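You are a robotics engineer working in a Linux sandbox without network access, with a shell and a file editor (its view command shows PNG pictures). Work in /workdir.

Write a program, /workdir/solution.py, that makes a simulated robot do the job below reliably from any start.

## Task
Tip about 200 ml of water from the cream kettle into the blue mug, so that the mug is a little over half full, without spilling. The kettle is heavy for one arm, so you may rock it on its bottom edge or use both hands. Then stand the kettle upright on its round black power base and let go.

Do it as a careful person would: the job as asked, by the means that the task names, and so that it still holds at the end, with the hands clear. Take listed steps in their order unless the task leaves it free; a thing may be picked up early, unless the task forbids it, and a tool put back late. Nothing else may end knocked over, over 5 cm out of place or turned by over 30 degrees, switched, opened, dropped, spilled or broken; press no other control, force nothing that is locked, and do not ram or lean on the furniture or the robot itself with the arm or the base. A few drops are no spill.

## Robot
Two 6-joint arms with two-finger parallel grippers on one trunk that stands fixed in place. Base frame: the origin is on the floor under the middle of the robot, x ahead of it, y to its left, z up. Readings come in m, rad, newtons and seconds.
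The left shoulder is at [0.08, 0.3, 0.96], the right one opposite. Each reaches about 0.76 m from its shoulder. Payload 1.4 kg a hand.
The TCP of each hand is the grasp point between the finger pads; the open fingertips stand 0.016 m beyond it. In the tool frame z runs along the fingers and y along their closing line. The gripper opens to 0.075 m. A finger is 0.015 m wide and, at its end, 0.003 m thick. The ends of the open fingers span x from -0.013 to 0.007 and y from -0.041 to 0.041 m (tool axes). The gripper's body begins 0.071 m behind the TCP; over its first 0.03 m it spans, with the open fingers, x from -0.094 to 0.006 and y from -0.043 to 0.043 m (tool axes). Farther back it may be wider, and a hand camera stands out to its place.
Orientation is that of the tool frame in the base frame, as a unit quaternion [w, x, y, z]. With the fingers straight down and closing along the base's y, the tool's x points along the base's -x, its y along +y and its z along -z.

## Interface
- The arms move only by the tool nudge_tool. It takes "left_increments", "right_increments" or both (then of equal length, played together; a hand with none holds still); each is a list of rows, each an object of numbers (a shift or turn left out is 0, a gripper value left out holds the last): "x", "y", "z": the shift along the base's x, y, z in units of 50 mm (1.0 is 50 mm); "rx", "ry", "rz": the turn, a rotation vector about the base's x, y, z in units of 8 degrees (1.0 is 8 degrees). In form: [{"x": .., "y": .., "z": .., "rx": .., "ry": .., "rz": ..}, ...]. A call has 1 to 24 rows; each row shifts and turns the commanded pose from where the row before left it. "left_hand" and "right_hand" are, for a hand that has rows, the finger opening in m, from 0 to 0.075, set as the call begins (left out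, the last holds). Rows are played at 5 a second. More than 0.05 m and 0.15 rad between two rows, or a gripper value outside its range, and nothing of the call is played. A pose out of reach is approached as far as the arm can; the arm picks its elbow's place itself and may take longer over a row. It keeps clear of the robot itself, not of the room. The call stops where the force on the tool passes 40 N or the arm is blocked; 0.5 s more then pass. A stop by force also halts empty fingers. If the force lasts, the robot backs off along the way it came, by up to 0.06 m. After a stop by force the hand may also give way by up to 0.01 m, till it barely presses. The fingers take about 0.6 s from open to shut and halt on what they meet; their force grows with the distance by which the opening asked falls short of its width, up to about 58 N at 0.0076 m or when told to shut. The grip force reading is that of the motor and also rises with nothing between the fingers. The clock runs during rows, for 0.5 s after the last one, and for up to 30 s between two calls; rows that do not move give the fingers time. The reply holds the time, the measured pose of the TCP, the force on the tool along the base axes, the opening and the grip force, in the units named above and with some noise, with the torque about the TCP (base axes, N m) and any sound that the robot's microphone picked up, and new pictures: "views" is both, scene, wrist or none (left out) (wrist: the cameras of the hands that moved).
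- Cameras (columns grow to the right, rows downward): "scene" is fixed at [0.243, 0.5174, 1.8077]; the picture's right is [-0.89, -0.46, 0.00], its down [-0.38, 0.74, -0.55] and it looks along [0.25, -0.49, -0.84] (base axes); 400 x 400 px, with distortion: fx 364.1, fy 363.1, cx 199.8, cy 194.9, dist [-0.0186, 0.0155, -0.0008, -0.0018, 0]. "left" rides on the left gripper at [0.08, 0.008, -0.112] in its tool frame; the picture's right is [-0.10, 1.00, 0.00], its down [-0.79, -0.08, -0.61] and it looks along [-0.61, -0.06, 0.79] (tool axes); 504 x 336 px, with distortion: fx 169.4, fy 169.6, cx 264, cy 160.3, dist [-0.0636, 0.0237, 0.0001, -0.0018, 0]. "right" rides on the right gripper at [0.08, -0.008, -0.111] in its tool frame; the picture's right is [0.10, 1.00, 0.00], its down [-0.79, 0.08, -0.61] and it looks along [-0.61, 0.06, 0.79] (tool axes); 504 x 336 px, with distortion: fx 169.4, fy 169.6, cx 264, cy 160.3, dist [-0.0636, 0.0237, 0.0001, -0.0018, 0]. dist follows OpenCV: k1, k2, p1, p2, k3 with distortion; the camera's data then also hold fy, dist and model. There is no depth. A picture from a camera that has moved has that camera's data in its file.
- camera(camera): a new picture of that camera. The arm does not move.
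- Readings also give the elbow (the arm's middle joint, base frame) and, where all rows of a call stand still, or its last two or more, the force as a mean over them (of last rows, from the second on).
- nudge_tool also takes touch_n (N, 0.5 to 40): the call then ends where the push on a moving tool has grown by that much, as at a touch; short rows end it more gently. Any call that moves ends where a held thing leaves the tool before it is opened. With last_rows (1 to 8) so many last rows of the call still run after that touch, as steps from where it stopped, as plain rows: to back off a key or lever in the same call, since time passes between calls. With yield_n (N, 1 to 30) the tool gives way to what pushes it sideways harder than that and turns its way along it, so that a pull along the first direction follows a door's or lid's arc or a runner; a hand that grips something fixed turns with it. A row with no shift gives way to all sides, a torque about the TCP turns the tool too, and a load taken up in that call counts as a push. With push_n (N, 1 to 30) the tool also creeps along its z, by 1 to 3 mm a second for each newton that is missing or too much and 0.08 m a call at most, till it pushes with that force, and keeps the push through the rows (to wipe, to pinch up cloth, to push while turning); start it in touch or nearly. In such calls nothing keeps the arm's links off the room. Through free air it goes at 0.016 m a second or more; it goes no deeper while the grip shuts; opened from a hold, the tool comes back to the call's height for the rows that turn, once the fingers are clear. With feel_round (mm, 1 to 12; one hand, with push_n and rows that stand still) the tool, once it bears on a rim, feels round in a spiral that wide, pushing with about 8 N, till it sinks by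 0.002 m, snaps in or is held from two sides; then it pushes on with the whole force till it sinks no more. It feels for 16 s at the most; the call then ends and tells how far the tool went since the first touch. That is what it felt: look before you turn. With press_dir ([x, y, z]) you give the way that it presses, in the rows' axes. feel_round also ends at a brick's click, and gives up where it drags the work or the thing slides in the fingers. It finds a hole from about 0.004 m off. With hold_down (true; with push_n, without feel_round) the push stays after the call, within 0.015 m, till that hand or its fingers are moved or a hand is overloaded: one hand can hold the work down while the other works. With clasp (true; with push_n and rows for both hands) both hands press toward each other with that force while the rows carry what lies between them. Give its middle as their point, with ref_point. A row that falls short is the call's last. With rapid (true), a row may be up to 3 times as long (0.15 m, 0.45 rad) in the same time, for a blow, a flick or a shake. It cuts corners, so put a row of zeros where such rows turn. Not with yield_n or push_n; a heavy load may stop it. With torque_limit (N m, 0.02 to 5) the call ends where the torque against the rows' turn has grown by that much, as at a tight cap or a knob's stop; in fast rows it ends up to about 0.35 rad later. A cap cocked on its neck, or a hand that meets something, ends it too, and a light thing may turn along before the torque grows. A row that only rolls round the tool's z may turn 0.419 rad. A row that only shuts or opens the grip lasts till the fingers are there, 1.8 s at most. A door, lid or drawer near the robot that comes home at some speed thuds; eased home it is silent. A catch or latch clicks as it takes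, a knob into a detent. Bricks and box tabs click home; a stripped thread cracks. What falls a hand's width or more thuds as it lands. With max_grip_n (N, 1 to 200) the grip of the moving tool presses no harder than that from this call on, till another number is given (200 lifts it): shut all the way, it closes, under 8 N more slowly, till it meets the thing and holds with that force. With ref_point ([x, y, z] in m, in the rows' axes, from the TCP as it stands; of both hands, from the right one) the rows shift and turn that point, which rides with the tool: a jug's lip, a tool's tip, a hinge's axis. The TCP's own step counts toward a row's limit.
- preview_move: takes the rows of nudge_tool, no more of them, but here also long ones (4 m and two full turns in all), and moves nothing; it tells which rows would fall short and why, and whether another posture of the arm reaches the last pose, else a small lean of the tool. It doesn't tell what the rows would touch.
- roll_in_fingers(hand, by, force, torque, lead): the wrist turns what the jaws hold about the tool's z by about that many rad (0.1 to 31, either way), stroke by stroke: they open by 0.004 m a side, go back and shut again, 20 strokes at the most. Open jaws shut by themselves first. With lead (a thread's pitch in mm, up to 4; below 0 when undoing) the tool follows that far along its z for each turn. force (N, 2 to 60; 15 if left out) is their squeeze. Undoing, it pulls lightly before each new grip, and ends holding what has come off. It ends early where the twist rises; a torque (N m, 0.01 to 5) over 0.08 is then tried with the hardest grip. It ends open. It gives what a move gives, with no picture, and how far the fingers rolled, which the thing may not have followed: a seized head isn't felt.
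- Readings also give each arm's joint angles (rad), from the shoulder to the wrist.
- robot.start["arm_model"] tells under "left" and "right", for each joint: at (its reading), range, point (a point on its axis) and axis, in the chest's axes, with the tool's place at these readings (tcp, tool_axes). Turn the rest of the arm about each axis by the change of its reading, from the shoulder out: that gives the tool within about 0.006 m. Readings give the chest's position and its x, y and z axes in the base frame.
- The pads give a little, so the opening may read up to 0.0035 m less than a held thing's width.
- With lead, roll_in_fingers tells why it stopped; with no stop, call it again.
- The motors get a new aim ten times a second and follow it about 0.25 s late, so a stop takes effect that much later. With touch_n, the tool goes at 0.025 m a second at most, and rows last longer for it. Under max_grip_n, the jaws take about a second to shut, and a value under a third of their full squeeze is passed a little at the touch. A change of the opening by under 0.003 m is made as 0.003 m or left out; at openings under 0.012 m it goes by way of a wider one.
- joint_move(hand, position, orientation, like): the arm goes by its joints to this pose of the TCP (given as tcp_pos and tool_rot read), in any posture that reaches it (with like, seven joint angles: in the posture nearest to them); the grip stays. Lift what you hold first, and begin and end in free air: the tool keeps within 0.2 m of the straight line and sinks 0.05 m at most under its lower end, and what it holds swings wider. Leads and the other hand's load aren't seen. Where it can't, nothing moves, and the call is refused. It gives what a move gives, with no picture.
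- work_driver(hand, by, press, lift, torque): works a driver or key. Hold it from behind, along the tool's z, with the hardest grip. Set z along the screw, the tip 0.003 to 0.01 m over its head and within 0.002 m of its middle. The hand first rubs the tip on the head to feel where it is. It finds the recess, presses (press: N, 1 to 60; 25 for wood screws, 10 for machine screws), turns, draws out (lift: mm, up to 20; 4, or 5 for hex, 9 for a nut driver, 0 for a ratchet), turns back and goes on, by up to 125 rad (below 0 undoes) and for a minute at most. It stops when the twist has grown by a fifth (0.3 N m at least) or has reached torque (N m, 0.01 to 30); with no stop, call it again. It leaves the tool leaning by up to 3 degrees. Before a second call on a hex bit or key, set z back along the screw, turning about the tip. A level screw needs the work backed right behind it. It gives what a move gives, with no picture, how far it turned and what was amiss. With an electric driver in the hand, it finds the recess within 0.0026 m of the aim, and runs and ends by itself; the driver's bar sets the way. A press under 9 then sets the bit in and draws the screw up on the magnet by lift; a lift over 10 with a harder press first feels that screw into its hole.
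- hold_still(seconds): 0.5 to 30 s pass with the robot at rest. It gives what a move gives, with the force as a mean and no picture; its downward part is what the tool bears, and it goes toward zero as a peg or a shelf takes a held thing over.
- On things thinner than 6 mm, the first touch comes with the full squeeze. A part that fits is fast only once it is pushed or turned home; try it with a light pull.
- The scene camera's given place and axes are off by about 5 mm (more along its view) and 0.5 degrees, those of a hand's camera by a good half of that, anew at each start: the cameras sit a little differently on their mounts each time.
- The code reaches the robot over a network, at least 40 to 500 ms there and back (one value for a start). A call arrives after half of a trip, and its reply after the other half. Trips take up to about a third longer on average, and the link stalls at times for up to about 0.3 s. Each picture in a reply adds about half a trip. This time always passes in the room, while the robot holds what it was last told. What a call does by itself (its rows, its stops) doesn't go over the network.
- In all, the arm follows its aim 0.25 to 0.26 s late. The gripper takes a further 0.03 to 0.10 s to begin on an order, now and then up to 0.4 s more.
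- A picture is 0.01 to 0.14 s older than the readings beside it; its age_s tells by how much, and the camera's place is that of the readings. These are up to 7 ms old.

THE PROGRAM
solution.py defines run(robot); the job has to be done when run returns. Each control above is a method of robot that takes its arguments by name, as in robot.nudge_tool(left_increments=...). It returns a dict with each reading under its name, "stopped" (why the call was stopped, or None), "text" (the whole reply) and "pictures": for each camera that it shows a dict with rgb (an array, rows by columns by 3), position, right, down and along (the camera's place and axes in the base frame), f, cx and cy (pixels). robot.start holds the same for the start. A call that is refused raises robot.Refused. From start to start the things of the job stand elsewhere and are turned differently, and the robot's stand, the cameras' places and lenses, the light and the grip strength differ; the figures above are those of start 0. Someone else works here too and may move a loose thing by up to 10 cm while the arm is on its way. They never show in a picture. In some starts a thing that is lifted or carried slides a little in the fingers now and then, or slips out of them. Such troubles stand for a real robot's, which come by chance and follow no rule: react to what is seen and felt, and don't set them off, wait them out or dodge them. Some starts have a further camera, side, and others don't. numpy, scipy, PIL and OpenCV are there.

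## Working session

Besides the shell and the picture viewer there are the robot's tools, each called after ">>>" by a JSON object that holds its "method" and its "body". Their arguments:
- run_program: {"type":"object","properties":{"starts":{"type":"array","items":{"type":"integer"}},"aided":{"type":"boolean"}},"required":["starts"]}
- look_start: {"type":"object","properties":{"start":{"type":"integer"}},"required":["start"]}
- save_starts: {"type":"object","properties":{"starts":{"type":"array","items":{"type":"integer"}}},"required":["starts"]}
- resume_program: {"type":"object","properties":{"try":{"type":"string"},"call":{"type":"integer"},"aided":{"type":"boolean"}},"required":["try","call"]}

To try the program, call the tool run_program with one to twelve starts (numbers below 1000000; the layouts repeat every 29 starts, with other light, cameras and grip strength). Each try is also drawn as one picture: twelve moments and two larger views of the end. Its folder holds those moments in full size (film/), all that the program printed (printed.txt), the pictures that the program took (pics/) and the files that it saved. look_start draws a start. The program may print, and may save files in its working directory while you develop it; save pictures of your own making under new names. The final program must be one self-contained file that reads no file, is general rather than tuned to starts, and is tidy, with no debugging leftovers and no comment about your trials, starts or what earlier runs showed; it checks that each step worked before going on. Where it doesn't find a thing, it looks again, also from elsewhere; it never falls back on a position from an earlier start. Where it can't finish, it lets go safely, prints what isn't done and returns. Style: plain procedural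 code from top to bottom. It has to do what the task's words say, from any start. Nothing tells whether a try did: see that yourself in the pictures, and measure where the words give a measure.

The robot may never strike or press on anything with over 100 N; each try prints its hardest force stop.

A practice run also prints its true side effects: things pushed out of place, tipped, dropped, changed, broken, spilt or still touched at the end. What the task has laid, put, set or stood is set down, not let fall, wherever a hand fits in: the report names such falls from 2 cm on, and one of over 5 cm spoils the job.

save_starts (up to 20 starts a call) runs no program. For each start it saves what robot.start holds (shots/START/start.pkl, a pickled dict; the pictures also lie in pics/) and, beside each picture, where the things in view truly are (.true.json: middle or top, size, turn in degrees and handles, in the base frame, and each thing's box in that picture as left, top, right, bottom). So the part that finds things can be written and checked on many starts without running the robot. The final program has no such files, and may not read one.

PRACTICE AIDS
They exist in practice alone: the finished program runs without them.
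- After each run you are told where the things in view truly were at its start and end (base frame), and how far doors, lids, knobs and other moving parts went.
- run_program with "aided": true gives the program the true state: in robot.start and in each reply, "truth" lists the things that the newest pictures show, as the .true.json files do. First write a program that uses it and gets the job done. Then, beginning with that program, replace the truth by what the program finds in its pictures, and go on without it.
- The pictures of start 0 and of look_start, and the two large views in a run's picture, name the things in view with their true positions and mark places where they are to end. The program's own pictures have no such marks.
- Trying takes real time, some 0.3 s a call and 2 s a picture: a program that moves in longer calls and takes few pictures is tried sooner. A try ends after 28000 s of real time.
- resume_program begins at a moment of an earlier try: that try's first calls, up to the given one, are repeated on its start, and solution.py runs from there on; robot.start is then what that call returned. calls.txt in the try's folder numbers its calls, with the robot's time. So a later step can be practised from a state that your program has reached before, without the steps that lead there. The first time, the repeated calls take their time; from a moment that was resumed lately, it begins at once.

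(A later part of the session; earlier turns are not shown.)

```bash
cd /workdir; cat src/30_plan.py src/40_take.py
```

```text
# Places on the kettle, in its own axes, and its weight with the water in N.
TOE, LIP = np.array([0.08, 0, 0]), np.array([0.0767, 0, 0.196])
BAR, KNOB = np.array([-0.1236, 0, 0.128]), np.array([0.013, 0, 0.215])
HAND_ON_BAR = about("y", 3.1 * DEG) @ hand(-85 * DEG, -5 * DEG)
MIDDLE_OF_MASS, WEIGHT = np.array([-0.004, 0, 0.085]), 14.0
RESTING, POISED = 0.15, 0.35

# Balls (x, y, z, radius) that cover a hand in its tool axes and the kettle in its own.
HAND_BALLS = np.array([[-0.003, 0, 0, 0.02], [-0.025, 0, -0.035, 0.04], [-0.044, 0, -0.09, 0.062],
                       [-0.044, 0, -0.15, 0.05], [0.07, 0, -0.115, 0.035], [0.025, 0, -0.13, 0.03]])
KETTLE_BALLS = np.array([[0, 0, 0.04, 0.09], [0, 0, 0.11, 0.08], [0, 0, 0.175, 0.07], [0.06, 0, 0.185, 0.025],
                         [-0.11, 0, 0.06, 0.035], [-0.11, 0, 0.15, 0.04]])
CAMERA_PLACE = {"left": np.array([0.08, 0.008, -0.112]), "right": np.array([0.08, -0.008, -0.111])}
CAMERA_AXES = np.array([[0, 1, 0], [-0.79, 0, -0.61], [-0.61, 0, 0.79]])
OTHER = {"left": "right", "right": "left"}


def kettle_with(local, point, spout, tilt):
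    """The kettle's origin and axes when a place on it is at point."""
    axes = kettle_axes(spout, tilt)
    return point - axes @ local, axes


def hand_on(origin, axes):
    """The hand's pose that goes with a pose of the held kettle."""
    place, tool = state["grasp"]
    return origin + axes @ place, axes @ tool


def kettle_in(point, axes):
    """The pose of the held kettle that goes with a pose of the hand."""
    place, tool = state["grasp"]
    return point - axes @ tool.T @ place, axes @ tool.T


def held_kettle(side, hand_pose=actual):
    return kettle_in(*hand_pose(side))


def carrying_load(origin, axes):
    lever = axes @ (MIDDLE_OF_MASS - state["grasp"][0])
    return state["weight"] * np.r_[UP, np.cross(lever, UP)]


def sag(side, kettle, load):
    """The way from the hand to its command when it holds the kettle in this pose."""
    joints = joints_to(side, *hand_on(*kettle))[0]
    return pose_for(side, joints + give(side, joints, load) + DROOP)[0] - pose_for(side, joints)[0]


def placed(balls, origin, axes):
    return np.c_[origin + balls[:, :3] @ axes.T, balls[:, 3]]


def arm_balls(side, place, axes):
    points = arm_points(side, joints_for(side, place, axes)[0])[0]
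    links = np.vstack([np.linspace(a, b, 5) for a, b in zip(points[:3], points[1:4])])
    return np.vstack([placed(HAND_BALLS, place, axes), np.c_[links, np.full(len(links), 0.045)]])


def gap(first, second):
    return (np.linalg.norm(first[:, None, :3] - second[None, :, :3], axis=2) - first[:, None, 3] - second[None, :, 3]).min()


def lip_pose(values):
    """The kettle's origin and axes for its lip's place and its spout bearing, tilt and lean."""
    axes = kettle_axes(*values[3:])
    return values[:3] - axes @ LIP, axes


def lip_values(origin, axes):
    return np.r_[origin + axes @ LIP, Rotation.from_matrix(axes).as_euler("ZXY")[[0, 2, 1]]]


def tipped_kettle(values):
    return [(kettle_outline, *lip_pose(values))]


def pouring_values(mug, spout, tilt, higher=0.0):
    """The lip is over the mug's near half, as low as it can be with the foot clear of what lies on the bench."""
    drop = (kettle_axes(spout, tilt) @ (LIP - TOE))[2]
    lip = np.r_[mug[:2], max(BENCH + 0.125, BENCH + 0.085 + drop) + higher] - 0.014 * unit(spout)
    return np.r_[lip, spout, tilt, 0.0]


def pouring_cost(side, mug, spout):
    """Low where the arm sags little, has room to move and is far from its wrist's limits."""
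    worst = 0
    for tilt in np.array([45, 65, 85]) * DEG:
        kettle = lip_pose(pouring_values(mug, spout, tilt))
        joints, spare = joints_to(side, *hand_on(*kettle))
        room = np.minimum(joints - JOINT_LOW, JOINT_HIGH - joints).min()
        balls = placed(KETTLE_BALLS, *kettle)
        worst = max(worst, np.linalg.norm(sag(side, kettle, carrying_load(*kettle))) + 0.15 * max(abs(joints[4]) - 66 * DEG, 0)
                    + 0.5 * max(12 * DEG - room, 0) + 2 * max(0.03 - spare, 0) + max(0.13 - (balls[:, 0] - balls[:, 3]).min(), 0))
    return worst


def pouring_way(side, mug):
    """The best bearing for the spout."""
    spouts = bearing(np.r_[mug[:2], 0] - SHOULDER[side]) + np.arange(-20, 121, 4) * DEG
    return min(spouts, key=lambda spout: pouring_cost(side, mug, spout))


def view_margin(points, eye, axes):
    """How far points lie inside the part of a hand's picture that its shut fingers leave free, as a tangent."""
    right, down, along = CAMERA_AXES @ axes.T @ (points - eye).T
    across, down = np.abs(right) / np.maximum(along, 0.01), down / np.maximum(along, 0.01)
    return np.min([1.35 - across, 0.9 - np.abs(down), 0.8 * (across - 0.75 * down - 0.21)])


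def watching_pose(side, mug, spout):
    """A pose from which this hand's camera looks into the mug and at the lip, clear of the kettle and the other arm."""
    sweep = [lip_pose(pouring_values(mug, spout, tilt * DEG, higher)) for tilt, higher in ((45, 0.06), (65, 0), (85, 0), (50, 0))]
    busy = np.vstack([np.vstack([placed(KETTLE_BALLS, *pose), arm_balls(OTHER[side], *hand_on(*pose))]) for pose in sweep])
    rim = np.r_[mug[:2], BENCH + MUG_HEIGHT]
    busy = np.vstack([busy, np.r_[rim, 0.04], np.r_[state["kettle"][:2], BENCH, 0.25]])
    wanted = rim + np.vstack([ring(0.04, -0.08, 8), ring(0.04, 0, 8), ring(0.02, 0.05, 4)])
    lid = sweep[1][0] + ring(0.06, 0.2, 8) @ sweep[1][1].T

    def pose(choice):
        around, elevation, distance, heading, pitch, roll = choice
        eye = rim + distance * (np.cos(elevation) * unit(around) + np.sin(elevation) * UP)
        axes = hand(bearing(rim - SHOULDER[side]) + heading, pitch, roll)
        return eye - axes @ CAMERA_PLACE[side], axes

    def cost(choice):
        (around, elevation, distance), (place, axes) = choice[:3], pose(choice)
        eye, balls = place + axes @ CAMERA_PLACE[side], arm_balls(side, place, axes)
        lowest = (balls[:6, 2] - balls[:6, 3]).min()
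        return (20 * max(0.03 - spare_reach(side, place, axes), 0) + 50 * max(0.035 - gap(balls, busy), 0)
                + 20 * max(BENCH + 0.13 - lowest, 0) + 3 * abs(distance - 0.18) + 2 * abs(elevation - 50 * DEG)
                + 0.8 * max(abs(wrap(around - spout)) - 98 * DEG, 0) + 3 * max(0.15 - view_margin(wanted, eye, axes), 0)
                + max(0.05 - view_margin(lid, eye, axes), 0))

    around = bearing(SHOULDER[side] - rim)
    bounds = [(around - 2.2, around + 2.2), (0.6, 1.2), (0.15, 0.3), (-1.4, 1.4), (-0.4, 1.5), (-2.0, 2.0)]
    results = [differential_evolution(cost, bounds, popsize=8, maxiter=80, seed=seed, polish=False) for seed in range(3)]
    return pose(min(results, key=lambda result: result.fun).x)


def park(robot, side, swing=35 * DEG):
    """Folds an arm up and out of the way."""
    swing *= np.sign(SHOULDER[side][1])
    place = sent(side)[0]
    if place[2] < BENCH + 0.11:
        lean_back = np.array([0, -0.11 / flat(place - SHOULDER[side]), 0, 0, 0, 0])
        move(robot, side, *pose_for(side, state[side]["joints"] + joint_error(side) + lean_back))
    return move(robot, side, SHOULDER[side] + 0.27 * unit(swing) + 0.16 * UP, hand(swing, 50 * DEG))


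def find(robot, model, likeness, extra=(), near=None):
    """Searches the fixed cameras' pictures for a thing. Gives its values and the picture that showed it."""
    for camera in state["fixed"]:
        picture = look(robot, camera)
        values = search(picture, model, likeness, extra, near)
        if values is not None:
            return values, picture
    return None, None


def find_anywhere(robot, model, likeness, extra=(), free=tuple(SHOULDER)):
    """As find; if need be, it moves the free arms out of the way and looks with their cameras too."""
    values = find(robot, model, likeness, extra)[0]
    for swing in (70 * DEG, -15 * DEG, 15 * DEG):
        for side in free:
            if values is None and park(robot, side, swing):
                values = find(robot, model, likeness, extra)[0]
            if values is None:
                values = search(look(robot, side), model, likeness, extra)
    return values


def kettle_pose():
    x, y, spout = state["kettle"][:3]
    return np.array([x, y, FOOT]), kettle_axes(spout)


def sight_kettle(robot, side):
    """Finds the standing kettle anew, and where this hand truly is beside it."""
    values, picture = find(robot, standing_kettle, kettle_likeness, (0.003, 0.003), state["kettle"])
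    pictures = ([] if values is None else [picture]) + [look(robot, side)]
    values = fit(pictures, standing_kettle, state["kettle"] if values is None else values, [0.02, 0.02, 0.15, 0.003, 0.003],
                 16 if joint_error(side).any() else 44, 8)
    if values is not None:
        state["kettle"], state["base"] = values, values[:2] + values[3:]
    return values is not None


def kettle_stays(robot):
    """Just before a grasp: False if a fixed camera shows that the kettle has been moved."""
    values = find(robot, standing_kettle, kettle_likeness, (0.003, 0.003), state["kettle"])[0]
    return values is None or flat(values - state["kettle"]) < 0.012


def face_kettle(robot, side):
    """Looks at the kettle from well back, and from elsewhere if that fails."""
    for aside in (0, 20, -20):
        centre = kettle_pose()[0]
        heading = bearing(centre - SHOULDER[side]) + aside * DEG
        move(robot, side, centre - 0.3 * unit(heading) + 0.24 * UP, hand(heading, 45 * DEG), opening=0.06)
        settle(robot, side, 0.008)
        if sight_kettle(robot, side):
            return True
        park(robot, side)
        values = find_anywhere(robot, standing_kettle, kettle_likeness, (0.003, 0.003))
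        if values is None:
            break
        state["kettle"] = values
    return False


def handy_spout(side):
    """The spout's bearing at which this hand reaches the standing kettle's handle best."""
    return bearing(np.r_[state["base"], 0] - SHOULDER[side]) + 58 * DEG


def carrying_side():
    """The left hand if it reaches the handle well, as the kettle then stays on the open side of the arm."""
    return "left" if spare_reach("left", *hand_on(np.r_[state["base"], FOOT], kettle_axes(handy_spout("left")))) > 0.025 else "right"


def wanted_turn():
    return wrap(handy_spout(state["carrier"]) - state["kettle"][2])


def knob_stroke(side):
    """The grasp on the knob and the turn that the arm's reach allows in one go. At full stretch the fingertips have to do."""
    (centre, axes), angle, choices = kettle_pose(), wanted_turn(), []
    knob = centre + axes @ KNOB
    for half in np.sign(angle) * np.linspace(min(abs(angle) / 2, 30 * DEG), min(abs(angle) / 2, 8 * DEG), 8):
        for short, rise in ((0, 0), (0.003, 0), (0.006, 0), (0.009, 1), (0.012, 2)):
            tool, spin = hand(bearing(knob - SHOULDER[side]) - half, -(7 + rise) * DEG), about("z", 2 * half)
            place = knob - short * tool[:, 2] + 0.001 * rise * UP
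            spare = min(spare_reach(side, place, tool), spare_reach(side, centre + spin @ (place - centre), spin @ tool))
            choices.append((0.02 * abs(half) - 0.6 * short + min(spare, 0.01) + min(spare, 0.002), place, tool, 2 * half, spare))
    return max(choices, key=lambda choice: choice[0])[1:]


def let_go(robot, side, opening):
    """Opens the fingers once the arm has stopped pushing."""
    for _ in range(4):
        restart_from_here(side, told=state[side]["told"])
        follow(robot, side, [sent(side)] * 3)
        set_fingers(robot, side, opening)
        if grip_width(side) > opening - 0.008:
            break


def turn_once(robot, side):
    """Takes the lid's knob and turns the kettle on its base by one stroke, drawing it a little nearer if it is hard to reach."""
    place, axes = knob_stroke(side)[:2]
    heading, before = bearing(axes[:, 2]), kettle_pose()[0]
    move(robot, side, place - 0.15 * unit(heading) + 0.035 * UP, hand(heading, 27 * DEG))
    if not sight_kettle(robot, side) or flat(kettle_pose()[0] - before) > 0.025:
        return
    place, axes, angle, spare = knob_stroke(side)
    if (move(robot, side, place - 0.07 * unit(heading) + 0.025 * UP, axes, 3 * DEG) and kettle_stays(robot)
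            and move(robot, side, place - 0.015 * unit(heading) + 0.012 * UP, axes, 2 * DEG) and move(robot, side, place, axes, 1.5 * DEG)):
        settle(robot, side, 0.004)
        set_fingers(robot, side, 0.0, 50, 7)
        DEBUG_SAY(robot, side, f"knob spare {spare_reach(side, place, axes) * 1000:.0f} turn {angle / DEG:.0f}")
        if 0.008 < grip_width(side) < 0.028:
            centre, shares = kettle_pose()[0], np.r_[eased(int(abs(angle) / (3 * DEG)) + 2), 1, 1]
            spins, nearer = [about("z", angle * share) for share in shares], np.clip(0.006 - spare, 0, 0.006) * unit(heading)
            follow(robot, side, [(centre + spin @ (place - centre) - share * nearer, spin @ axes) for spin, share in zip(spins, shares)],
                   loads=[np.r_[0, 0, 0, 0, 0, 0.3 * np.sign(angle)]] * len(spins))
            DEBUG_SAY(robot, side, "turned")
        let_go(robot, side, 0.06)
    place, axes = sent(side)
    move(robot, side, place + 0.02 * UP - 0.025 * axes[:, 2], pace=2 * DEG)
    move(robot, side, place + 0.03 * UP - 0.11 * axes[:, 2], pace=3 * DEG)


def turn_kettle(robot):
    """With the nearer hand, turns the kettle till its handle suits the hand that is to carry it."""
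    side = min(SHOULDER, key=lambda side: flat(kettle_pose()[0] - SHOULDER[side]))
    for strokes_left in range(8, -1, -1):
        seen = face_kettle(robot, side)
        if not seen or abs(wanted_turn()) < 9 * DEG or not strokes_left:
            break
        turn_once(robot, side)
    park(robot, side)
    return seen and abs(wanted_turn()) < 25 * DEG


def handle_grasp():
    origin, axes = kettle_pose()
    return origin + axes @ (BAR + 0.003 * HAND_ON_BAR[:, 2]), axes @ HAND_ON_BAR


def holds_handle(side):
    return 0.016 < grip_width(side) < 0.029


def note_grasp(side, origin, axes):
    place, tool = actual(side)
    state["grasp"] = axes.T @ (place - origin), axes.T @ tool


def see_grasp(robot, side):
    """Measures in the hand's own picture how the kettle sits in the fingers. Gives the angle by which it has slipped."""
    (origin, axes), before = held_kettle(side), state["grasp"][1]

    def kettle_in_hand(values):
        turned = axes @ turn(values[3:])
        return [(kettle_outline, origin + axes @ BAR + values[:3] - turned @ BAR, turned)]

    values = fit([look(robot, side, [side])], kettle_in_hand, np.zeros(6), [0.002, 0.007, 0.007, 0.3, 0.04, 0.3], 8, 24, False, 0.55)
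    if values is not None:
        note_grasp(side, *kettle_in_hand(values)[0][1:])
    return np.linalg.norm(turn_of(state["grasp"][1] @ before.T))


def take_handle(robot, side):
    """Takes the handle from the side, one finger between it and the kettle."""
    before, axes = handle_grasp()
    heading = bearing(axes[:, 2])
    move(robot, side, before - 0.14 * unit(heading) + 0.08 * UP, hand(heading + 10 * DEG, 30 * DEG), opening=0.05)
    if not sight_kettle(robot, side) or flat(handle_grasp()[0] - before) > 0.025:
        return False
    place, axes = handle_grasp()
    if (move(robot, side, place - 0.07 * axes[:, 2] + 0.05 * UP, axes) and move(robot, side, place - 0.05 * axes[:, 2], pace=2 * DEG)
            and settle(robot, side) and kettle_stays(robot) and move(robot, side, place, axes, 2 * DEG) and settle(robot, side)):
        set_fingers(robot, side, 0.0, rows=6)
        DEBUG_SAY(robot, side, "handle")
        note_grasp(side, *kettle_pose())
        if holds_handle(side) and see_grasp(robot, side) < 8 * DEG:
            return True
        let_go(robot, side, 0.05)
    leave_handle(robot, side)
    return False


def leave_handle(robot, side):
    place, axes = sent(side)
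    move(robot, side, place - 0.055 * axes[:, 2], pace=2 * DEG)
    move(robot, side, place - 0.09 * axes[:, 2] + 0.11 * UP)
```

```bash
cd /workdir; cat src/50_carry.py src/60_pour.py src/70_run.py
```

```text
def resting_load(origin, axes, share):
    """What the hand exerts to balance the kettle on its toe and to take a share of its weight off the toe."""
    lever = axes @ (state["grasp"][0] - TOE)
    way = np.cross(axes[:, 1], lever)
    moment = np.cross(axes @ (MIDDLE_OF_MASS - TOE), state["weight"] * UP) @ axes[:, 1]
    load = share * carrying_load(origin, axes) + (1 - share) * np.r_[moment * way / (way @ way), 0, 0, 0]
    return load * min(np.arccos(min(axes[2, 2], 1)) / (4 * DEG), 1)


def in_air(origin, axes):
    toe = origin + axes @ TOE
    return toe[2] > FOOT + 0.035 or flat(toe[:2] - state["base"]) > 0.14


def take_up_load(robot, side):
    """A stop drops the command to where the arm was, so it sags. Holds the kettle where it has got to."""
    pose, joints = held_kettle(side), read_joints(side)
    load = resting_load(*pose, 1.0 if in_air(*pose) else 0.0)
    restart_from_here(side, told=pose_for(side, joints + DROOP + 0.9 * give(side, joints, load)))
    step(robot, side, hand_on(*pose), load)


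def carry(robot, side, poses, shares):
    """Takes the held kettle through poses, bearing these shares of its weight. False if it was lost or stopped far from the last."""
    loads = [resting_load(*pose, share) for pose, share in zip(poses, shares)]
    if not follow(robot, side, [hand_on(*pose) for pose in poses], loads=loads) and holds_handle(side):
        take_up_load(robot, side)
    return holds_handle(side) and np.linalg.norm(actual(side)[0] - hand_on(*poses[-1])[0]) < 0.06


def flight(side, resting):
    """Poses from the kettle on its toe into the air: first the shoulder draws it up, then the wrist turns across."""
    low = joints_for(side, *hand_on(*on_toe(resting)))[0]
    swing, shoulder, elbow = low[0] + 8 * DEG, 0.0, min(low[2], 75 * DEG)
    axes = hand_on(UP, kettle_axes(swing + 14 * DEG, 35 * DEG))[1]
    high = joints_for(side, SHOULDER[side] + 0.4 * unit(swing) + axes @ WRIST_TO_TCP, axes)[0]
    high[1:4] = shoulder, elbow, high[1:4].sum() - shoulder - elbow
    return [kettle_in(*pose_for(side, low + (high - low) * share ** np.array([2, 1, 1, 1, 2, 2]))) for share in np.r_[0, 0, eased(21)[:19]]]


def swing_kettle(robot, side, goal):
    """Carries the kettle through the air, in short steps, to these values of lip and angles. False if it was lost or stopped."""
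    start = lip_values(*held_kettle(side, sent))
    way = np.r_[goal[:3] - start[:3], wrap(goal[3:] - start[3:])]
    count = int(max(np.linalg.norm(way[:3]) / 0.03, np.abs(way[3:]).max() / (5.1 * DEG))) + 1
    for share in np.arange(1, count + 1) / count:
        pose = lip_pose(start + way * share)
        if not holds_handle(side):
            break
        if not step(robot, side, hand_on(*pose), carrying_load(*pose)) and holds_handle(side):
            take_up_load(robot, side)
            return False
    return holds_handle(side)


def on_toe(values):
    """The kettle's origin and axes for the x and y of its toe on the base, its spout bearing and its tilt."""
    return kettle_with(TOE, np.r_[values[:2], FOOT], *values[2:])


def toe_values(ahead, spout, tilt):
    """The toe so far ahead of the base's middle."""
    return np.r_[state["base"] + ahead * unit(spout)[:2], spout, tilt]


def rock(robot, side, values, upward):
    """Tips the standing kettle onto its toe, or lets it down from there."""
    shares = np.r_[eased(12), 1] if upward else np.r_[1 - eased(10), 0, 0]
    return carry(robot, side, [on_toe(values * [1, 1, 1, share]) for share in shares], RESTING * shares)


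def walk(robot, side, start, goal, shares, rows=16):
    """Slides the toe across the base. The hand bears these shares of the weight before, meanwhile and after."""
    poses = [on_toe(start + (goal - start) * share) for share in np.r_[0, 0, eased(rows), 1, 1, 1, 1]]
    return carry(robot, side, poses, np.interp(np.arange(rows + 6), [-1, 2, rows + 2, rows + 4], np.array(shares)[[0, 1, 1, 2]]))


def over_base(side, ahead):
    """Where the kettle takes off and lands: tipped well forward, its handle turned toward the shoulder."""
    return toe_values(ahead, handy_spout(side) - 23 * DEG, 22 * DEG)


def lift_kettle(robot, side):
    """Rocks the kettle onto its toe, draws it back across the base till the shoulder can bear it, and lifts it."""
    origin, axes = kettle_pose()
    rocked, drawn = np.r_[(origin + axes @ TOE)[:2], state["kettle"][2], 9 * DEG], over_base(side, -0.05)
    poses = flight(side, drawn)
    if rock(robot, side, rocked, True) and walk(robot, side, rocked, drawn, (RESTING, 0.55, POISED)):
        TELL(robot, side, "walked")
        carry(robot, side, poses, np.interp(np.arange(len(poses)), [-1, 2], [POISED, 1]))
        TELL(robot, side, "lifted")
    return holds_handle(side) and in_air(*held_kettle(side))


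def sight_base(robot):
    values, picture = find(robot, bare_base, base_likeness, near=state["base"])
    if values is not None:
        values = fit([picture], bare_base, values[:2], [0.01, 0.01], 4, 1, learn=False)
    if values is not None:
        state["base"] = values
    return values is not None


def land_kettle(robot, side):
    """Finds the base again and brings the kettle down with its toe on the middle of it."""
    see_grasp(robot, side)
    sight_base(robot)
    for _ in range(3):
        base, poses = state["base"], flight(side, over_base(side, 0.0))[::-1]
        swing_kettle(robot, side, lip_values(*poses[0]))
        if not sight_base(robot) or flat(state["base"] - base) < 0.008:
            break
    if holds_handle(side):
        carry(robot, side, poses, np.interp(np.arange(len(poses)), [14, 18, 20], [1, 0.85, POISED]))
    TELL(robot, side, "landed")


def seat_miss(robot, guess):
    """How far the kettle's foot is from the middle of its base and how much it leans; None if no camera shows it."""
    pictures = [look(robot, camera) for camera in state["fixed"]]
    for order in (pictures[::-1], pictures):
        values = fit(order, resting_kettle, np.r_[guess, 0, 0, state["base"]], [0.01, 0.01, 4 * DEG, 2 * DEG, 2 * DEG, 0.006, 0.006], 8, 4, learn=False)
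        if values is not None:
            state["kettle"], state["base"] = np.r_[values[:3], values[5:] - values[:2]], values[5:]
            return values[:2] - values[5:], flat(values[3:5])
    return None


def seat_kettle(robot, side):
    """Slides the toe to the base's far rim and lets the kettle down; shifts it till it stands in the middle."""
    origin, axes = held_kettle(side, sent)
    start = np.r_[(origin + axes @ TOE)[:2], lip_values(origin, axes)[3:5]]
    seat = toe_values(TOE[0], handy_spout(side), 10 * DEG)
    if start[3] < 5 * DEG:
        start[3] = seat[3]
        rock(robot, side, start, True)
    walk(robot, side, start, seat, (POISED, 0.85, RESTING))
    for tries_left in range(4, -1, -1):
        rock(robot, side, seat, False)
        seen = seat_miss(robot, np.r_[held_kettle(side)[0][:2], seat[2]])
        TELL(robot, side, f"down {seen}")
        if seen is None or (flat(seen[0]) < 0.0068 and seen[1] < 1.5 * DEG) or not tries_left or not holds_handle(side):
            break
        start, seat = seat, seat - np.r_[1.3 * seen[0], 0, 0]
        rock(robot, side, start, True)
        walk(robot, side, start, seat, (RESTING, 0.9, RESTING), 6)


def kettle_seated(robot):
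    seen = seat_miss(robot, state["kettle"][:3])
    return seen is not None and flat(seen[0]) < 0.009 and seen[1] < 1.8 * DEG


# The water's height above the bench at which to stop for 200 ml, what a degree more of tilt adds to it, and its weight per m.
FULL_LEVEL, LEVEL_PER_DEGREE, WEIGHT_PER_LEVEL = 0.055, 0.0065, 34.0
HEIGHTS = np.arange(0.01, 0.09, 0.0005)


def plan_pour(side, mug):
    state["mug"], state["spout"], state["dry_wall"] = mug, pouring_way(side, mug), None
    state["watch"] = watching_pose(OTHER[side], mug, state["spout"])


def sight_mug(robot, side):
    """Takes the free hand to where it can watch the pour and finds the mug anew. False if it isn't there."""
    move(robot, side, *state["watch"], opening=0.0)
    settle(robot, side, 0.005)
    pictures = [look(robot, camera) for camera in state["fixed"] + [side]]
    values = fit(pictures, standing_mug, state["mug"], [0.008, 0.008, 0.1], 16 if joint_error(side).any() else 44, 8)
    if values is None or flat(values - state["mug"]) > 0.025:
        return False
    state["mug"] = values
    return True


def prepare_pour(robot, side):
    """With both hands free: finds the mug, plans the pour, and lets the watching hand learn its place beside the mug."""
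    watcher, found = OTHER[side], False
    for _ in range(3):
        mug = find_anywhere(robot, standing_mug, mug_likeness)
        if mug is not None:
            plan_pour(side, mug)
            found = sight_mug(robot, watcher) and sight_mug(robot, watcher)
        park(robot, watcher)
        if found:
            break
    return found


def inner_wall(picture):
    """The mug's far inner wall unrolled, as the log of its colours, a row for each height; NaN where it is hidden."""
    camera, foot = true_camera(picture, state["errors"]), np.r_[state["mug"][:2], BENCH]
    eye = camera["position"] - foot
    points = ring(0.035, 0, 90)[25:66] @ about("z", bearing(-eye)).T + HEIGHTS[:, None, None] * UP
    at_rim = points + (eye - points) * (MUG_HEIGHT - points[..., 2:]) / (eye[2] - points[..., 2:])
    colours = sample(cv2.GaussianBlur(picture["rgb"].astype(np.float32), (0, 0), 0.6), project(camera, foot + points))
    return np.where(np.linalg.norm(at_rim[..., :2], axis=2, keepdims=True) < 0.033, np.log(colours + 10), np.nan)


def water_level(wall, low, high):
    """The height between low and high under which the wall has turned bluer, and lighter or darker, in a sharp step. None if it hasn't."""
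    change = wall - state["dry_wall"]
    steps = change[:-10] - change[10:]
    steps -= median_filter(np.nan_to_num(steps), (51, 1, 1))
    strength = cv2.blur(np.nan_to_num(2.5 * (steps[..., 2] - steps[..., 0]) + np.abs(steps.mean(2))), (3, 3))
    slants = np.round(np.linspace(-8, 8, 9)[:, None] * np.linspace(-1, 1, steps.shape[1])).astype(int)
    rows = np.clip(np.arange(len(steps))[:, None, None] + slants, 0, len(steps) - 1)
    lines = np.ma.array(strength, mask=np.isnan(steps[..., 0]))[rows, np.arange(steps.shape[1])]
    heights = HEIGHTS[5:-5]
    scores = (np.ma.median(lines, 2) * (lines.count(2) > 12)).filled(0).max(1) * (low < heights) * (heights < high)
    state["score"] = scores.max()
    return heights[np.argmax(scores)] if scores.max() > 0.085 else None


def read_level(picture, rise):
    """Finds the mug in the watching hand's picture and notes the water's level; where that doesn't show, it has risen as expected.

    False if the mug isn't there."""
    mug = fit([picture], standing_mug, state["mug"], [0.003, 0.003, 0.05], 4, 1, learn=False)
    if mug is None:
        return False
    state["mug"] = mug
    wall, expected = inner_wall(picture), state["level"] + rise
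    level = None if state["dry_wall"] is None else water_level(wall, state["level"] - 0.008, max(expected, 0.025) + 0.018)
    state["level"], state["level_seen"] = expected if level is None else level, level is not None
    if state["dry_wall"] is None or (not state["level"] and state["steepest"] < 61 * DEG):
        state["dry_wall"] = wall
    return True


def next_tilt(tilt):
    """The step in tilt: long while nothing can run out, shorter as the mug fills."""
    if tilt < max(58 * DEG, state["steepest"] - 8 * DEG):
        return 5 * DEG
    return 2 * DEG if not state["level"] else np.clip(0.6 * (FULL_LEVEL - state["level"]) / LEVEL_PER_DEGREE, 0.5, 1.3) * DEG


def pour(robot, side):
    """Tips the kettle step by step while the cameras show its lip over the mug, till the water is high enough."""
    watcher, tilt, higher, misses = OTHER[side], 50 * DEG, 0.025, 0
    offset, bias = np.zeros(6), np.zeros(6)
    for _ in range(45):
        wanted = pouring_values(state["mug"], state["spout"], tilt, higher)
        if tilt > (89 if state["level"] else 81) * DEG or not swing_kettle(robot, side, wanted + offset):
            break
        rise = LEVEL_PER_DEGREE * max(tilt - state["steepest"], 0) / DEG if state["level"] else 0.0
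        picture, state["steepest"] = look(robot, watcher), max(state["steepest"], tilt)
        there = read_level(picture, rise)
        DEBUG_POUR(robot, side, picture, tilt, bias)
        if not there or state["level"] > FULL_LEVEL:
            break
        held = lip_values(*held_kettle(side))
        pictures = [picture] + [look(robot, camera) for camera in state["fixed"][::-1]]
        seen = fit(pictures, tipped_kettle, held + bias, np.repeat([0.01, 3 * DEG], 3), 12, 3, learn=False)
        if seen is None:
            seen = fit(pictures[:1], tipped_kettle, held + bias, np.repeat([0.02, 7 * DEG], 3), 24, 12, learn=False)
        misses = misses + 1 if seen is None else 0
        if misses > 1:
            break
        if seen is not None:
            bias = seen - held
            miss, dry = wanted - seen, tilt < 62 * DEG
            if dry or np.linalg.norm(miss[:3]) > 0.006:
                offset += 0.6 * miss * [1, 1, 1, 0, dry, dry]
            higher, tilt = 0.0, tilt + next_tilt(tilt) * (flat(miss) < 0.01 or tilt < 55 * DEG)
    state["weight"] = WEIGHT - WEIGHT_PER_LEVEL * state["level"]
    swing_kettle(robot, side, pouring_values(state["mug"], state["spout"], min(tilt, 60 * DEG)) + offset)
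    swing_kettle(robot, side, waiting_values())
    picture = look(robot, watcher)
    read_level(picture, 0.0)
    DEBUG_POUR(robot, side, picture, 0, bias)


def waiting_values():
    return pouring_values(state["mug"], state["spout"], 45 * DEG, 0.06)


def follow_mug(robot, side):
    """With the kettle in hand: looks for the mug from where the watching hand is, then with that hand and the kettle out of the way."""
    mug = search(look(robot, OTHER[side]), standing_mug, mug_likeness, near=state["mug"])
    park(robot, OTHER[side])
    for aside in (waiting_values(), lip_values(*flight(side, over_base(side, 0.0))[-1])):
        if mug is None and swing_kettle(robot, side, aside):
            mug = find(robot, standing_mug, mug_likeness)[0]
    if mug is not None and flat(mug - state["mug"]) > 0.015:
        plan_pour(side, mug)
    return mug is not None


def fill_mug(robot, side):
    """Carries the kettle to the mug and pours, following the mug if it has been moved."""
    for _ in range(4):
        if not swing_kettle(robot, side, waiting_values()):
            break
        if see_grasp(robot, side) > 6 * DEG:
            plan_pour(side, state["mug"])
            swing_kettle(robot, side, waiting_values())
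        if sight_mug(robot, OTHER[side]):
            pour(robot, side)
        if state["level"] > FULL_LEVEL - 0.004 or not follow_mug(robot, side):
            break
    park(robot, OTHER[side])


def get_ready(robot):
    """Sets up what is known at the start, folds both arms away and finds the kettle."""
    state.clear()
    state.update(reply=robot.start, fixed=[camera for camera in ("scene", "side") if camera == "scene" or camera in robot.start["pictures"]],
                 errors=np.zeros(48), doubt=np.diag(np.r_[HAND_DOUBT, HAND_DOUBT, FIXED_DOUBT, FIXED_DOUBT] ** 2),
                 grasp=(BAR, HAND_ON_BAR), weight=WEIGHT, level=0.0, level_seen=False, steepest=0.0)
    for side in SHOULDER:
        state[side] = {"way": np.zeros(6)}
        restart_from_here(side, told=measured(side))
    for side in SHOULDER:
        park(robot, side)
        see_fingers(robot, side)
    state["kettle"] = find_anywhere(robot, standing_kettle, kettle_likeness, (0.003, 0.003))
    return state["kettle"] is not None


def run(robot):
    if not get_ready(robot):
        print("Not done: the kettle wasn't found, so nothing was poured.")
        return
    state["base"] = state["kettle"][:2]
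    side = state["carrier"] = carrying_side()
    filled, seated = False, True
    for _ in range(4):
        if not turn_kettle(robot):
            break
        if not (filled or prepare_pour(robot, side)) or not face_kettle(robot, side):
            break
        if not take_handle(robot, side):
            continue
        if not filled and lift_kettle(robot, side):
            fill_mug(robot, side)
            land_kettle(robot, side)
        if holds_handle(side):
            seat_kettle(robot, side)
        let_go(robot, side, 0.05)
        leave_handle(robot, side)
        park(robot, side)
        filled, seated = state["level"] > FULL_LEVEL - 0.004, kettle_seated(robot)
        if filled and seated:
            print(f"Done: the kettle is on its base, and the water is {'seen' if state['level_seen'] else 'reckoned'} "
                  f"to stand {state['level'] * 1000:.0f} mm high in the mug.")
            return
    park(robot, side)
    if not filled:
        print("Not done: the mug hasn't got its 200 ml of water.")
    if not seated:
        print("Not done: the kettle wasn't seen to stand squarely on its base.")
```

```bash
cd /workdir; cat src/dbg.py; cat dev/mk.sh; cat dev/rep.py; cat dev/lv7.py dev/lv8.py; cat dev/ed.py
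```

```text
import pickle
np.set_printoptions(precision=3, suppress=True, linewidth=170)
LOG = []; FITS = []; TRUTH = []
def fmt(v, n=1): return '[' + ' '.join(f'{x:.{n}f}' for x in v) + ']'
def truth():
    T = {}
    for t in TRUTH:
        if t['name'] == 'mug' and t['centre'][0] > 0.72: continue
        T[t['name']] = t
    return T
def true_kettle():
    k = truth()['kettle']; a = k['yaw'] * DEG
    return np.r_[k['centre'][:2], 0.876] - 0.0315 * unit(a), a
def true_pose():
    T = truth(); A, B = [], []
    for n, key, p in (('kettle', 'centre', (-0.0315, 0, 0.098)), ('kettle', 'handles', (-0.1255, 0, 0.113)), ('kettle lid', 'pivot', (-0.0617, 0, 0.199)),
                      ('kettle lid', 'centre', (-0.0037, -0.0005, 0.199)), ('kettle switch', 'pivot', (-0.036, 0.0625, 0.022)), ('kettle switch', 'centre', (-0.0555, 0.0963, 0.022))):
        if n in T and (key == 'pivot' or abs(T[n].get('now', 0)) < 0.5): A.append(p); B.append(np.reshape(T[n][key], -1))
    if len(A) < 2: return None
    if len(A) == 2:
        k = T['kettle']; K = kettle_axes((k['yaw'] + 180) * DEG, k['tilt'] * DEG); return B[0] - K @ A[0], K
    A, B = np.array(A), np.array(B); K = Rotation.align_vectors(B - B.mean(0), A - A.mean(0))[0].as_matrix()
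    return B.mean(0) - K @ A.mean(0), K
def angles(K):
    y = K[:, 1]; sp = bearing(y) - np.pi / 2; M = about('z', -sp) @ K
    return np.array([wrap(sp), np.arctan2(M[0, 2], M[0, 0]), np.arcsin(y[2])]) / DEG
def true_mug():
    k = truth()['mug']; a = k['yaw'] * DEG
    return np.r_[k['centre'][:2], 0.86] - 0.019 * unit(a), a
def DEBUG_FIT(pictures, model, values, prior, found, in_sight):
    n = 48; d = values - prior
    s = f"  fit{len(FITS)} {model.__name__[:9]} " + ' '.join(f"{p['camera'][:2]}{fmt(values[CAMERAS[p['camera']][:6]] / DEG) if p['camera'] in SHOULDER else ''}q{found[k]:.2f}/{in_sight[k]:.2f}" for k, p in enumerate(pictures))
    s += f" d{fmt(d[n:] * 1000, 0)}"
    if model is standing_kettle and 'kettle' in truth(): c, a = true_kettle(); s += f" err{fmt((values[n:n+2] - c[:2]) * 1000, 0)}{wrap(values[n+2] - a - np.pi) / DEG:.0f}"
    if VERBOSE: print(s)
    else: say(s)
    FITS.append(1)
    if len(POUR) > 2 and model in (standing_mug, tipped_kettle) and len(FITS) % 5 and found[-1] > 0.6: return
    for k, p in enumerate(pictures):
        px, _, kinds, _ = outline_in(p, model, values); z = 2 if p['f'] < 250 else 3
        im = p['rgb'][..., ::-1].copy(); im[p['layers'][..., 2] < 0.5, 2] = 110; im = cv2.resize(im, None, fx=z, fy=z, interpolation=cv2.INTER_CUBIC); u = (px + 0.5) * z - 0.5
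        for x, kk in zip(u, kinds): cv2.circle(im, tuple(np.round(x * 16).astype(int).tolist()), 16, [(0, 255, 0), (0, 255, 255), (0, 0, 255), (255, 0, 255)][int(kk)], -1, cv2.LINE_AA, 4)
        lo = np.clip(u.min(0) - 50, 0, [im.shape[1] - 50, im.shape[0] - 50]).astype(int); hi = np.maximum(u.max(0) + 50, lo + 50).astype(int)
        cv2.imwrite(f"fit{len(FITS)-1:02d}_{p['camera']}.jpg", im[lo[1]:hi[1], lo[0]:hi[0]])
VERBOSE = False
def DEBUG_SAY(robot, side, tag=''):
    r = state["reply"]; p, R = actual(side); w = sent(side); T = truth()
    s = f"{tag} #{robot.n} t{r['clock']:.0f} e{fmt((p-w[0])*1000,0)} r{fmt(turn_of(R@w[1].T)/DEG,0)} w{grip_width(side)*1000:.1f} lag{np.linalg.norm(state[side]['told'][0] - measured(side)[0]) * 1000:.0f}"
    s += f" F{fmt(r[side + '_force'], 0)}"
    k = T.get('kettle')
    if k: s += f" K{fmt(true_kettle()[0][:2],3)} y{k['yaw']:.0f} t{k['tilt']}"
    k = T.get('kettle base')
    if k: s += f" B{fmt(k['centre'][:2],3)} y{k['yaw']:.0f}"
    for n in ('kettle lid', 'kettle switch'):
        if n in T and abs(T[n]['now']) > 0.5: s += f" {n[7:]}{T[n]['now']}"
    say(s)
def fv(v): return fmt(v[:3] * 1000, 0) + fmt(wrap(v[3:]) / DEG)
def TELL(robot, side, tag=''):
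    if TRUTH: robot.camera(camera='scene')
    DEBUG_SAY(robot, side, tag); tp = true_pose() if TRUTH else None
    if tp: h = held_kettle(side); say('    true', fmt(angles(tp[1])), 'true-held', fv(lip_values(*tp) - lip_values(*h)), 'toe', fmt((tp[0] + tp[1] @ TOE - h[0] - h[1] @ TOE) * 1000, 0), 'toe on base', fmt((tp[0] + tp[1] @ TOE - np.r_[truth().get('kettle base', {'centre': state['kettle']})['centre'][:2], FOOT]) @ about('z', angles(tp[1])[0] * DEG) * 1000, 0))
STATES = {}
RESUMED = None
class Spy:
    def __init__(self, robot):
        self.robot, self.start, self.Refused, self.n = robot, robot.start, robot.Refused, RESUMED[0] if RESUMED else 0
    def __getattr__(self, name):
        def call(*a, **k):
            r = getattr(self.robot, name)(*a, **k); self.n += 1
            if 'truth' in r: TRUTH[:] = r['truth']
            STATES[self.n] = pickle.dumps({k: v for k, v in state.items() if k not in ('reply', 'pictures')} | {'reply': {k: v for k, v in (r if 'clock' in r and 'left_tcp_pos' in r else state['reply']).items() if k != 'pictures'}})
            pickle.dump(STATES, open('states.pkl', 'wb'))
            return r
        return call
def begin(robot):
    state["reply"] = robot.start; TRUTH[:] = robot.start.get('truth', [])
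    if RESUMED: state.update(pickle.loads(RESUMED[1]))
    return Spy(robot)
POUR = []
def DEBUG_POUR(robot, side, picture, tilt, bias):
    level = state['level'] if state['level_seen'] else None
    held = lip_values(*held_kettle(side)); tp = true_pose() if TRUTH else None
    POUR.append(({k: v for k, v in picture.items() if k != 'layers'}, state['mug'], state['errors'], held + bias, tilt, level)); pickle.dump(POUR, open('pour.pkl', 'wb'))
    s = f"pour #{robot.n} t{tilt / DEG:.1f} seen{(held + bias)[4] / DEG:.1f} lip{fmt((held + bias - np.r_[state['mug'][:2], BENCH, 0, 0, 0])[:3] @ about('z', state['spout']) * 1000, 0)} lev{-1 if level is None else level * 1000:.1f}:{state.get('score', 0):.2f} w{grip_width(side) * 1000:.1f}"
    if tp and 'mug' in truth(): s += f" true{fmt((lip_values(*tp)[:3] - true_mug()[0]) @ about('z', state['spout']) * 1000, 0)}"
    say(s)
def say(*a): print(*a, file=open('log.txt', 'a'))
DEBUG_TEXT = say
main = run
def run(robot): main(begin(robot))
#!/bin/sh
# mk.sh NAME [RUN CALL [KEY]]
cd /workdir; cat $(ls src/[1-8]*.py) src/dbg.py dev/$1.py > solution.py
[ -n "$2" ] && python -c "
import pickle;print('\\nRESUMED =',repr(($3,pickle.load(open('runs/$2/states.pkl','rb'))[${4:-$3}])))" >> solution.py
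python -c "import ast;ast.parse(open('solution.py').read())"
exec(open('/workdir/dev/vis.py').read())
for f in ('40_take','50_carry','60_pour'): exec(compile(open(f'/workdir/src/{f}.py').read(),f,'exec'))
_d=open('/workdir/src/dbg.py').read()
exec(_d[_d.index('LOG = []'):_d.index('def DEBUG_FIT')]); exec(_d[_d.index('def fv('):_d.index('def TELL')])
def DEBUG_SAY(*a): pass
DEBUG_TEXT=TELL=DEBUG_POUR=DEBUG_SAY
CACHE={}
def index(run):
    if run not in CACHE:
        calls=[int(l.split()[0]) for l in open(f'/workdir/runs/{run}/calls.txt') if l.split()[-1]=='camera']
        files=sorted(f[:-4] for f in glob.glob(f'/workdir/runs/{run}/pics/*.png') if not os.path.basename(f).startswith('000'))
        S=pickle.load(open(f'/workdir/runs/{run}/states.pkl','rb')); calls=[c for c in calls if c in S]
        CACHE[run]=dict(zip(calls,files[-len(calls):])),S
    return CACHE[run]
def cams(run): return {n:f.split('_')[-1] for n,f in index(run)[0].items()}
def restore(run,n):
    S=index(run)[1]; state.update(pickle.loads(S[n])); TRUTH[:]=state.get('truth') or state['reply'].get('truth',[])
def pic(run,n,**k):
    f=index(run)[0][n]; return prepare(loadpic(f),f.split('_')[-1],**k)
class Replay:
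    "gives the saved pictures nearest to call n"
    def __init__(s,run,n): s.run,s.n=run,n; restore(run,n)
    def camera(s,camera):
        m=min((m for m,c in cams(s.run).items() if c==camera),key=lambda m:abs(m-s.n)); return {'pictures':{camera:loadpic(index(s.run)[0][m])}}
exec(open('/workdir/dev/lv.py').read().split("if __name__")[0])
import warnings; warnings.simplefilter('ignore')
def profile(change,KC=2.5,KB=1.0):
    steps = change[:-10] - change[10:]
    steps = steps - median_filter(np.nan_to_num(steps), (51, 1, 1))
    strength = cv2.blur(np.nan_to_num(KC * (steps[..., 2] - steps[..., 0]) + KB*np.abs(steps.mean(2))), (3, 3))
    strength = np.ma.array(strength, mask=np.isnan(steps[..., 0]))
    rows = np.arange(len(steps))[:, None, None] + np.round(np.linspace(-8, 8, 9)[:, None] * np.linspace(-1, 1, steps.shape[1])).astype(int)
    lines = strength[np.clip(rows, 0, len(steps) - 1), np.arange(steps.shape[1])]
    return (np.ma.median(lines, 2) * (lines.count(2) > 12)).filled(0).max(1)
def stream(change):
    c=change.mean(2); ridge=np.minimum(c[:,3:-3]-c[:,:-6],c[:,3:-3]-c[:,6:])
    return np.median(np.nan_to_num(ridge[(HEIGHTS>0.04)&(HEIGHTS<0.08)]).max(1))
WALLS={}
def walls(run):
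    log=pickle.load(open(f'{run}','rb')); W=[]
    for e in log:
        pic,state['mug'],state['errors']=e[:3]; W.append((inner_wall(pic),float(np.ravel(e[4])[-1] if np.size(e[4])==1 else e[4][4])/DEG))
    return W
if __name__=='__main__':
  for f in sorted(glob.glob('/workdir/runs/0[56]*/pour.pkl')):
    if '060_start2' in f: continue
    W=walls(f); out=[]; ref=W[0][0]; wet=False
    for w,t in W[1:]:
        p=profile(w-ref); h=HEIGHTS[5:-5]; p=p*(h<0.075); k=np.argmax(p); s=stream(w-ref)
        wet|=s>0.07
        out.append(f"{t:.0f}:{s*100:.0f}|{h[k]*1000:.0f}/{p[k]*100:.0f}" if wet else f"{s*100:.0f}|{p[k]*100:.0f}")
        if not wet: ref=0.5*(ref+w)
    print(f.split('/')[-2].replace('start',''),' '.join(out))
__name__="x"; exec(open("/workdir/dev/lv7.py").read()); __name__="__main__"
import os
if os.path.exists('/tmp/walls.pkl'): ALL=pickle.load(open('/tmp/walls.pkl','rb'))
else: ALL={}
for f in sorted(glob.glob('/workdir/runs/0[5-9]*/pour.pkl')):
    if f not in ALL and '060_start2' not in f and '058' not in f: ALL[f]=walls(f)
pickle.dump(ALL,open('/tmp/walls.pkl','wb'))
def grain(change):
    c=change.mean(2); d=c[:,2:-2]-0.5*(c[:,:-4]+c[:,4:]); return np.nanmedian(np.abs(d[HEIGHTS<0.06]))
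def stream2(change,KC=1.0):
    c=(change.mean(2)+KC*(change[...,2]-change[...,0]))[(HEIGHTS>0.04)&(HEIGHTS<0.08)]
    ridge=np.nan_to_num(c[:,3:-3]-0.5*(c[:,:-6]+c[:,6:]))
    ridge=np.nan_to_num(np.minimum(c[:,3:-3]-c[:,:-6],c[:,3:-3]-c[:,6:]))
    n,m=ridge.shape
    cols=np.arange(m)[:,None,None]+np.round(np.arange(-10,11)[:,None]*np.linspace(-1,1,n)).astype(int)
    v=np.where((cols>=0)&(cols<m),ridge[np.arange(n),np.clip(cols,0,m-1)],0)
    return np.median(v,2).max()
if __name__=='__main__':
  for f,W in ALL.items():
    out=[]; ref=W[0][0]; wet=False; G=[]
    for w,t in W[1:]:
        p=profile(w-ref); h=HEIGHTS[5:-5]; p=p*(h<0.075); k=np.argmax(p); g=grain(w-ref); s=stream2(w-ref); G.append(g)
        wet|=t>70.9 or t<1
        out.append(f"{t:.0f}:{s*100:.0f}|{p[k]*100:.0f}" if wet else f"{s*100:.0f}|{p[k]*100:.0f}")
        if not wet: ref=0.5*(ref+w)
    print(f.split('/')[-2].replace('start',''),f"g{G[0]*1000:.0f},{np.median(G[:7])*1000:.0f},{G[-2]*1000:.0f}",' '.join(out))
def sub(path, old, new, count=1):
    path='/workdir/src/'+path+'.py'; s=open(path).read(); assert old in s, (path, old[:70]); open(path,'w').write(s.replace(old,new,count))
def between(path, start, end, new):
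    path='/workdir/src/'+path+'.py'; s=open(path).read(); a=s.index(start); b=s.index(end,a) if end else len(s); open(path,'w').write(s[:a]+new+s[b:])
```

```bash
cd /workdir; time python dev/lv8.py 2>&1 | cut -c1-260
```

```text
056_10 g13,11,28 1|4 2|4 2|3 1|3 1|4 1|4 1|4 71:1|5 72:28|9 73:27|42 74:30|32 75:35|26 76:39|18 77:32|20 77:26|18 79:26|15 80:18|20
059_0 g10,9,20 2|3 1|4 1|4 1|4 1|5 1|4 1|3 1|4 1|4 5|3 72:17|6 73:17|25 74:16|21 76:17|22 76:2|19 77:15|22
059_10 g12,11,24 1|5 1|3 2|3 2|4 1|3 1|5 2|3 72:22|19 73:35|41 75:29|28 76:30|28 77:36|28 78:20|20 79:22|16
059_17 g8,6,8 2|3 1|2 2|2 2|1 1|2 1|2 1|2 1|2 1|2 1|2 72:2|2 73:2|2 74:1|2 75:1|3 76:2|2 76:2|2
059_2 g9,7,12 1|3 1|3 1|2 0|2 1|2 1|2 1|2 0|3 1|2 72:1|2 73:3|3 73:5|23 74:1|21
060_0 g11,9,23 2|6 1|3 1|4 1|3 1|5 1|3 1|3 72:14|36 73:18|18 75:15|23 76:16|12 77:18|13 78:20|21 79:17|14 0:1|29
060_1 g7,5,21 1|3 1|3 1|2 0|3 1|2 0|2 1|2 1|3 72:1|3 72:7|12 73:0|5 75:1|13 76:6|19 77:0|17 78:10|20 80:6|24 81:7|24 81:5|23 0:2|28
060_14 g13,10,22 2|5 3|5 2|4 2|3 2|5 1|2 1|4 72:2|2 74:49|9 76:47|26 77:22|42 79:20|38 80:19|28 81:32|27 81:41|21 0:2|14
060_17 g9,7,20 2|3 2|3 1|3 1|3 1|3 2|2 0|3 72:5|3 73:17|60 75:21|38 76:17|25 77:20|28 78:24|25 80:20|23 80:19|23 0:2|23
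060_6 g13,12,25 2|4 1|4 2|3 1|4 1|4 1|3 1|3 72:33|4 74:44|60 75:37|37 77:28|44 78:25|35 79:29|35 80:19|32 0:3|14
064_2 g7,7,18 1|4 1|3 1|3 1|2 1|2 1|3 0|2 72:1|2 74:16|9 76:16|12 77:16|9 79:14|12 80:13|15 80:11|14 0:1|26
065_61 g8,9,21 1|5 1|4 2|4 1|2 2|3 1|4 1|4 72:1|4 74:30|7 76:22|31 77:31|15 79:24|15 80:28|17 81:25|13 81:23|18 0:1|32
065_62 g10,7,14 1|4 1|3 1|3 1|3 1|2 1|2 1|3 1|2 72:11|4 74:20|30 75:18|25 77:17|18 78:18|14 79:14|12 80:11|12 0:2|23
065_63 g19,17,16 3|9 2|7 3|5 2|6 2|5 0:2|6
065_65 g7,6,17 1|3 0|3 1|3 1|3 1|3 1|3 0|2 72:1|3 74:1|3 76:17|28 77:15|28 79:18|19 80:15|16 81:16|14 82:13|16 0:0|22
065_67 g10,8,20 1|3 1|5 2|2 1|3 1|2 1|4 0|4 72:2|3 74:36|44 75:37|27 77:38|12 78:36|10 79:32|11 80:39|11 81:31|11 0:2|22
065_68 g36,26,23 4|11 4|15 2|9 2|9 0:4|12
065_69 g24,18,22 2|11 2|7 2|6 2|6 2|8 0:3|9
065_71 g33,30,42 5|15 3|10 4|11 4|9 4|8 4|11 4|8 4|10 3|10 4|9 72:35|11 73:36|89 74:41|58 76:28|45 77:15|42 78:17|29 79:15|28 0:4|17
065_73 g13,11,25 1|5 1|5 1|4 1|3 2|4 2|4 4|4 1|5 72:2|4 73:51|23 74:41|61 75:53|35 75:50|46 0:5|28
065_78 g10,9,27 2|4 3|5 1|3 1|4 2|4 1|5 1|5 72:1|3 74:37|13 75:27|36 77:32|29 78:21|25 79:17|26 80:15|23 0:2|13
065_81 g19,16,17 3|8 1|8 2|6 1|6 3|8 2|8 2|5 5|5 2|6 4|5 0:3|8
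real	0m6.307s
user	0m5.903s
sys	0m0.523s
```

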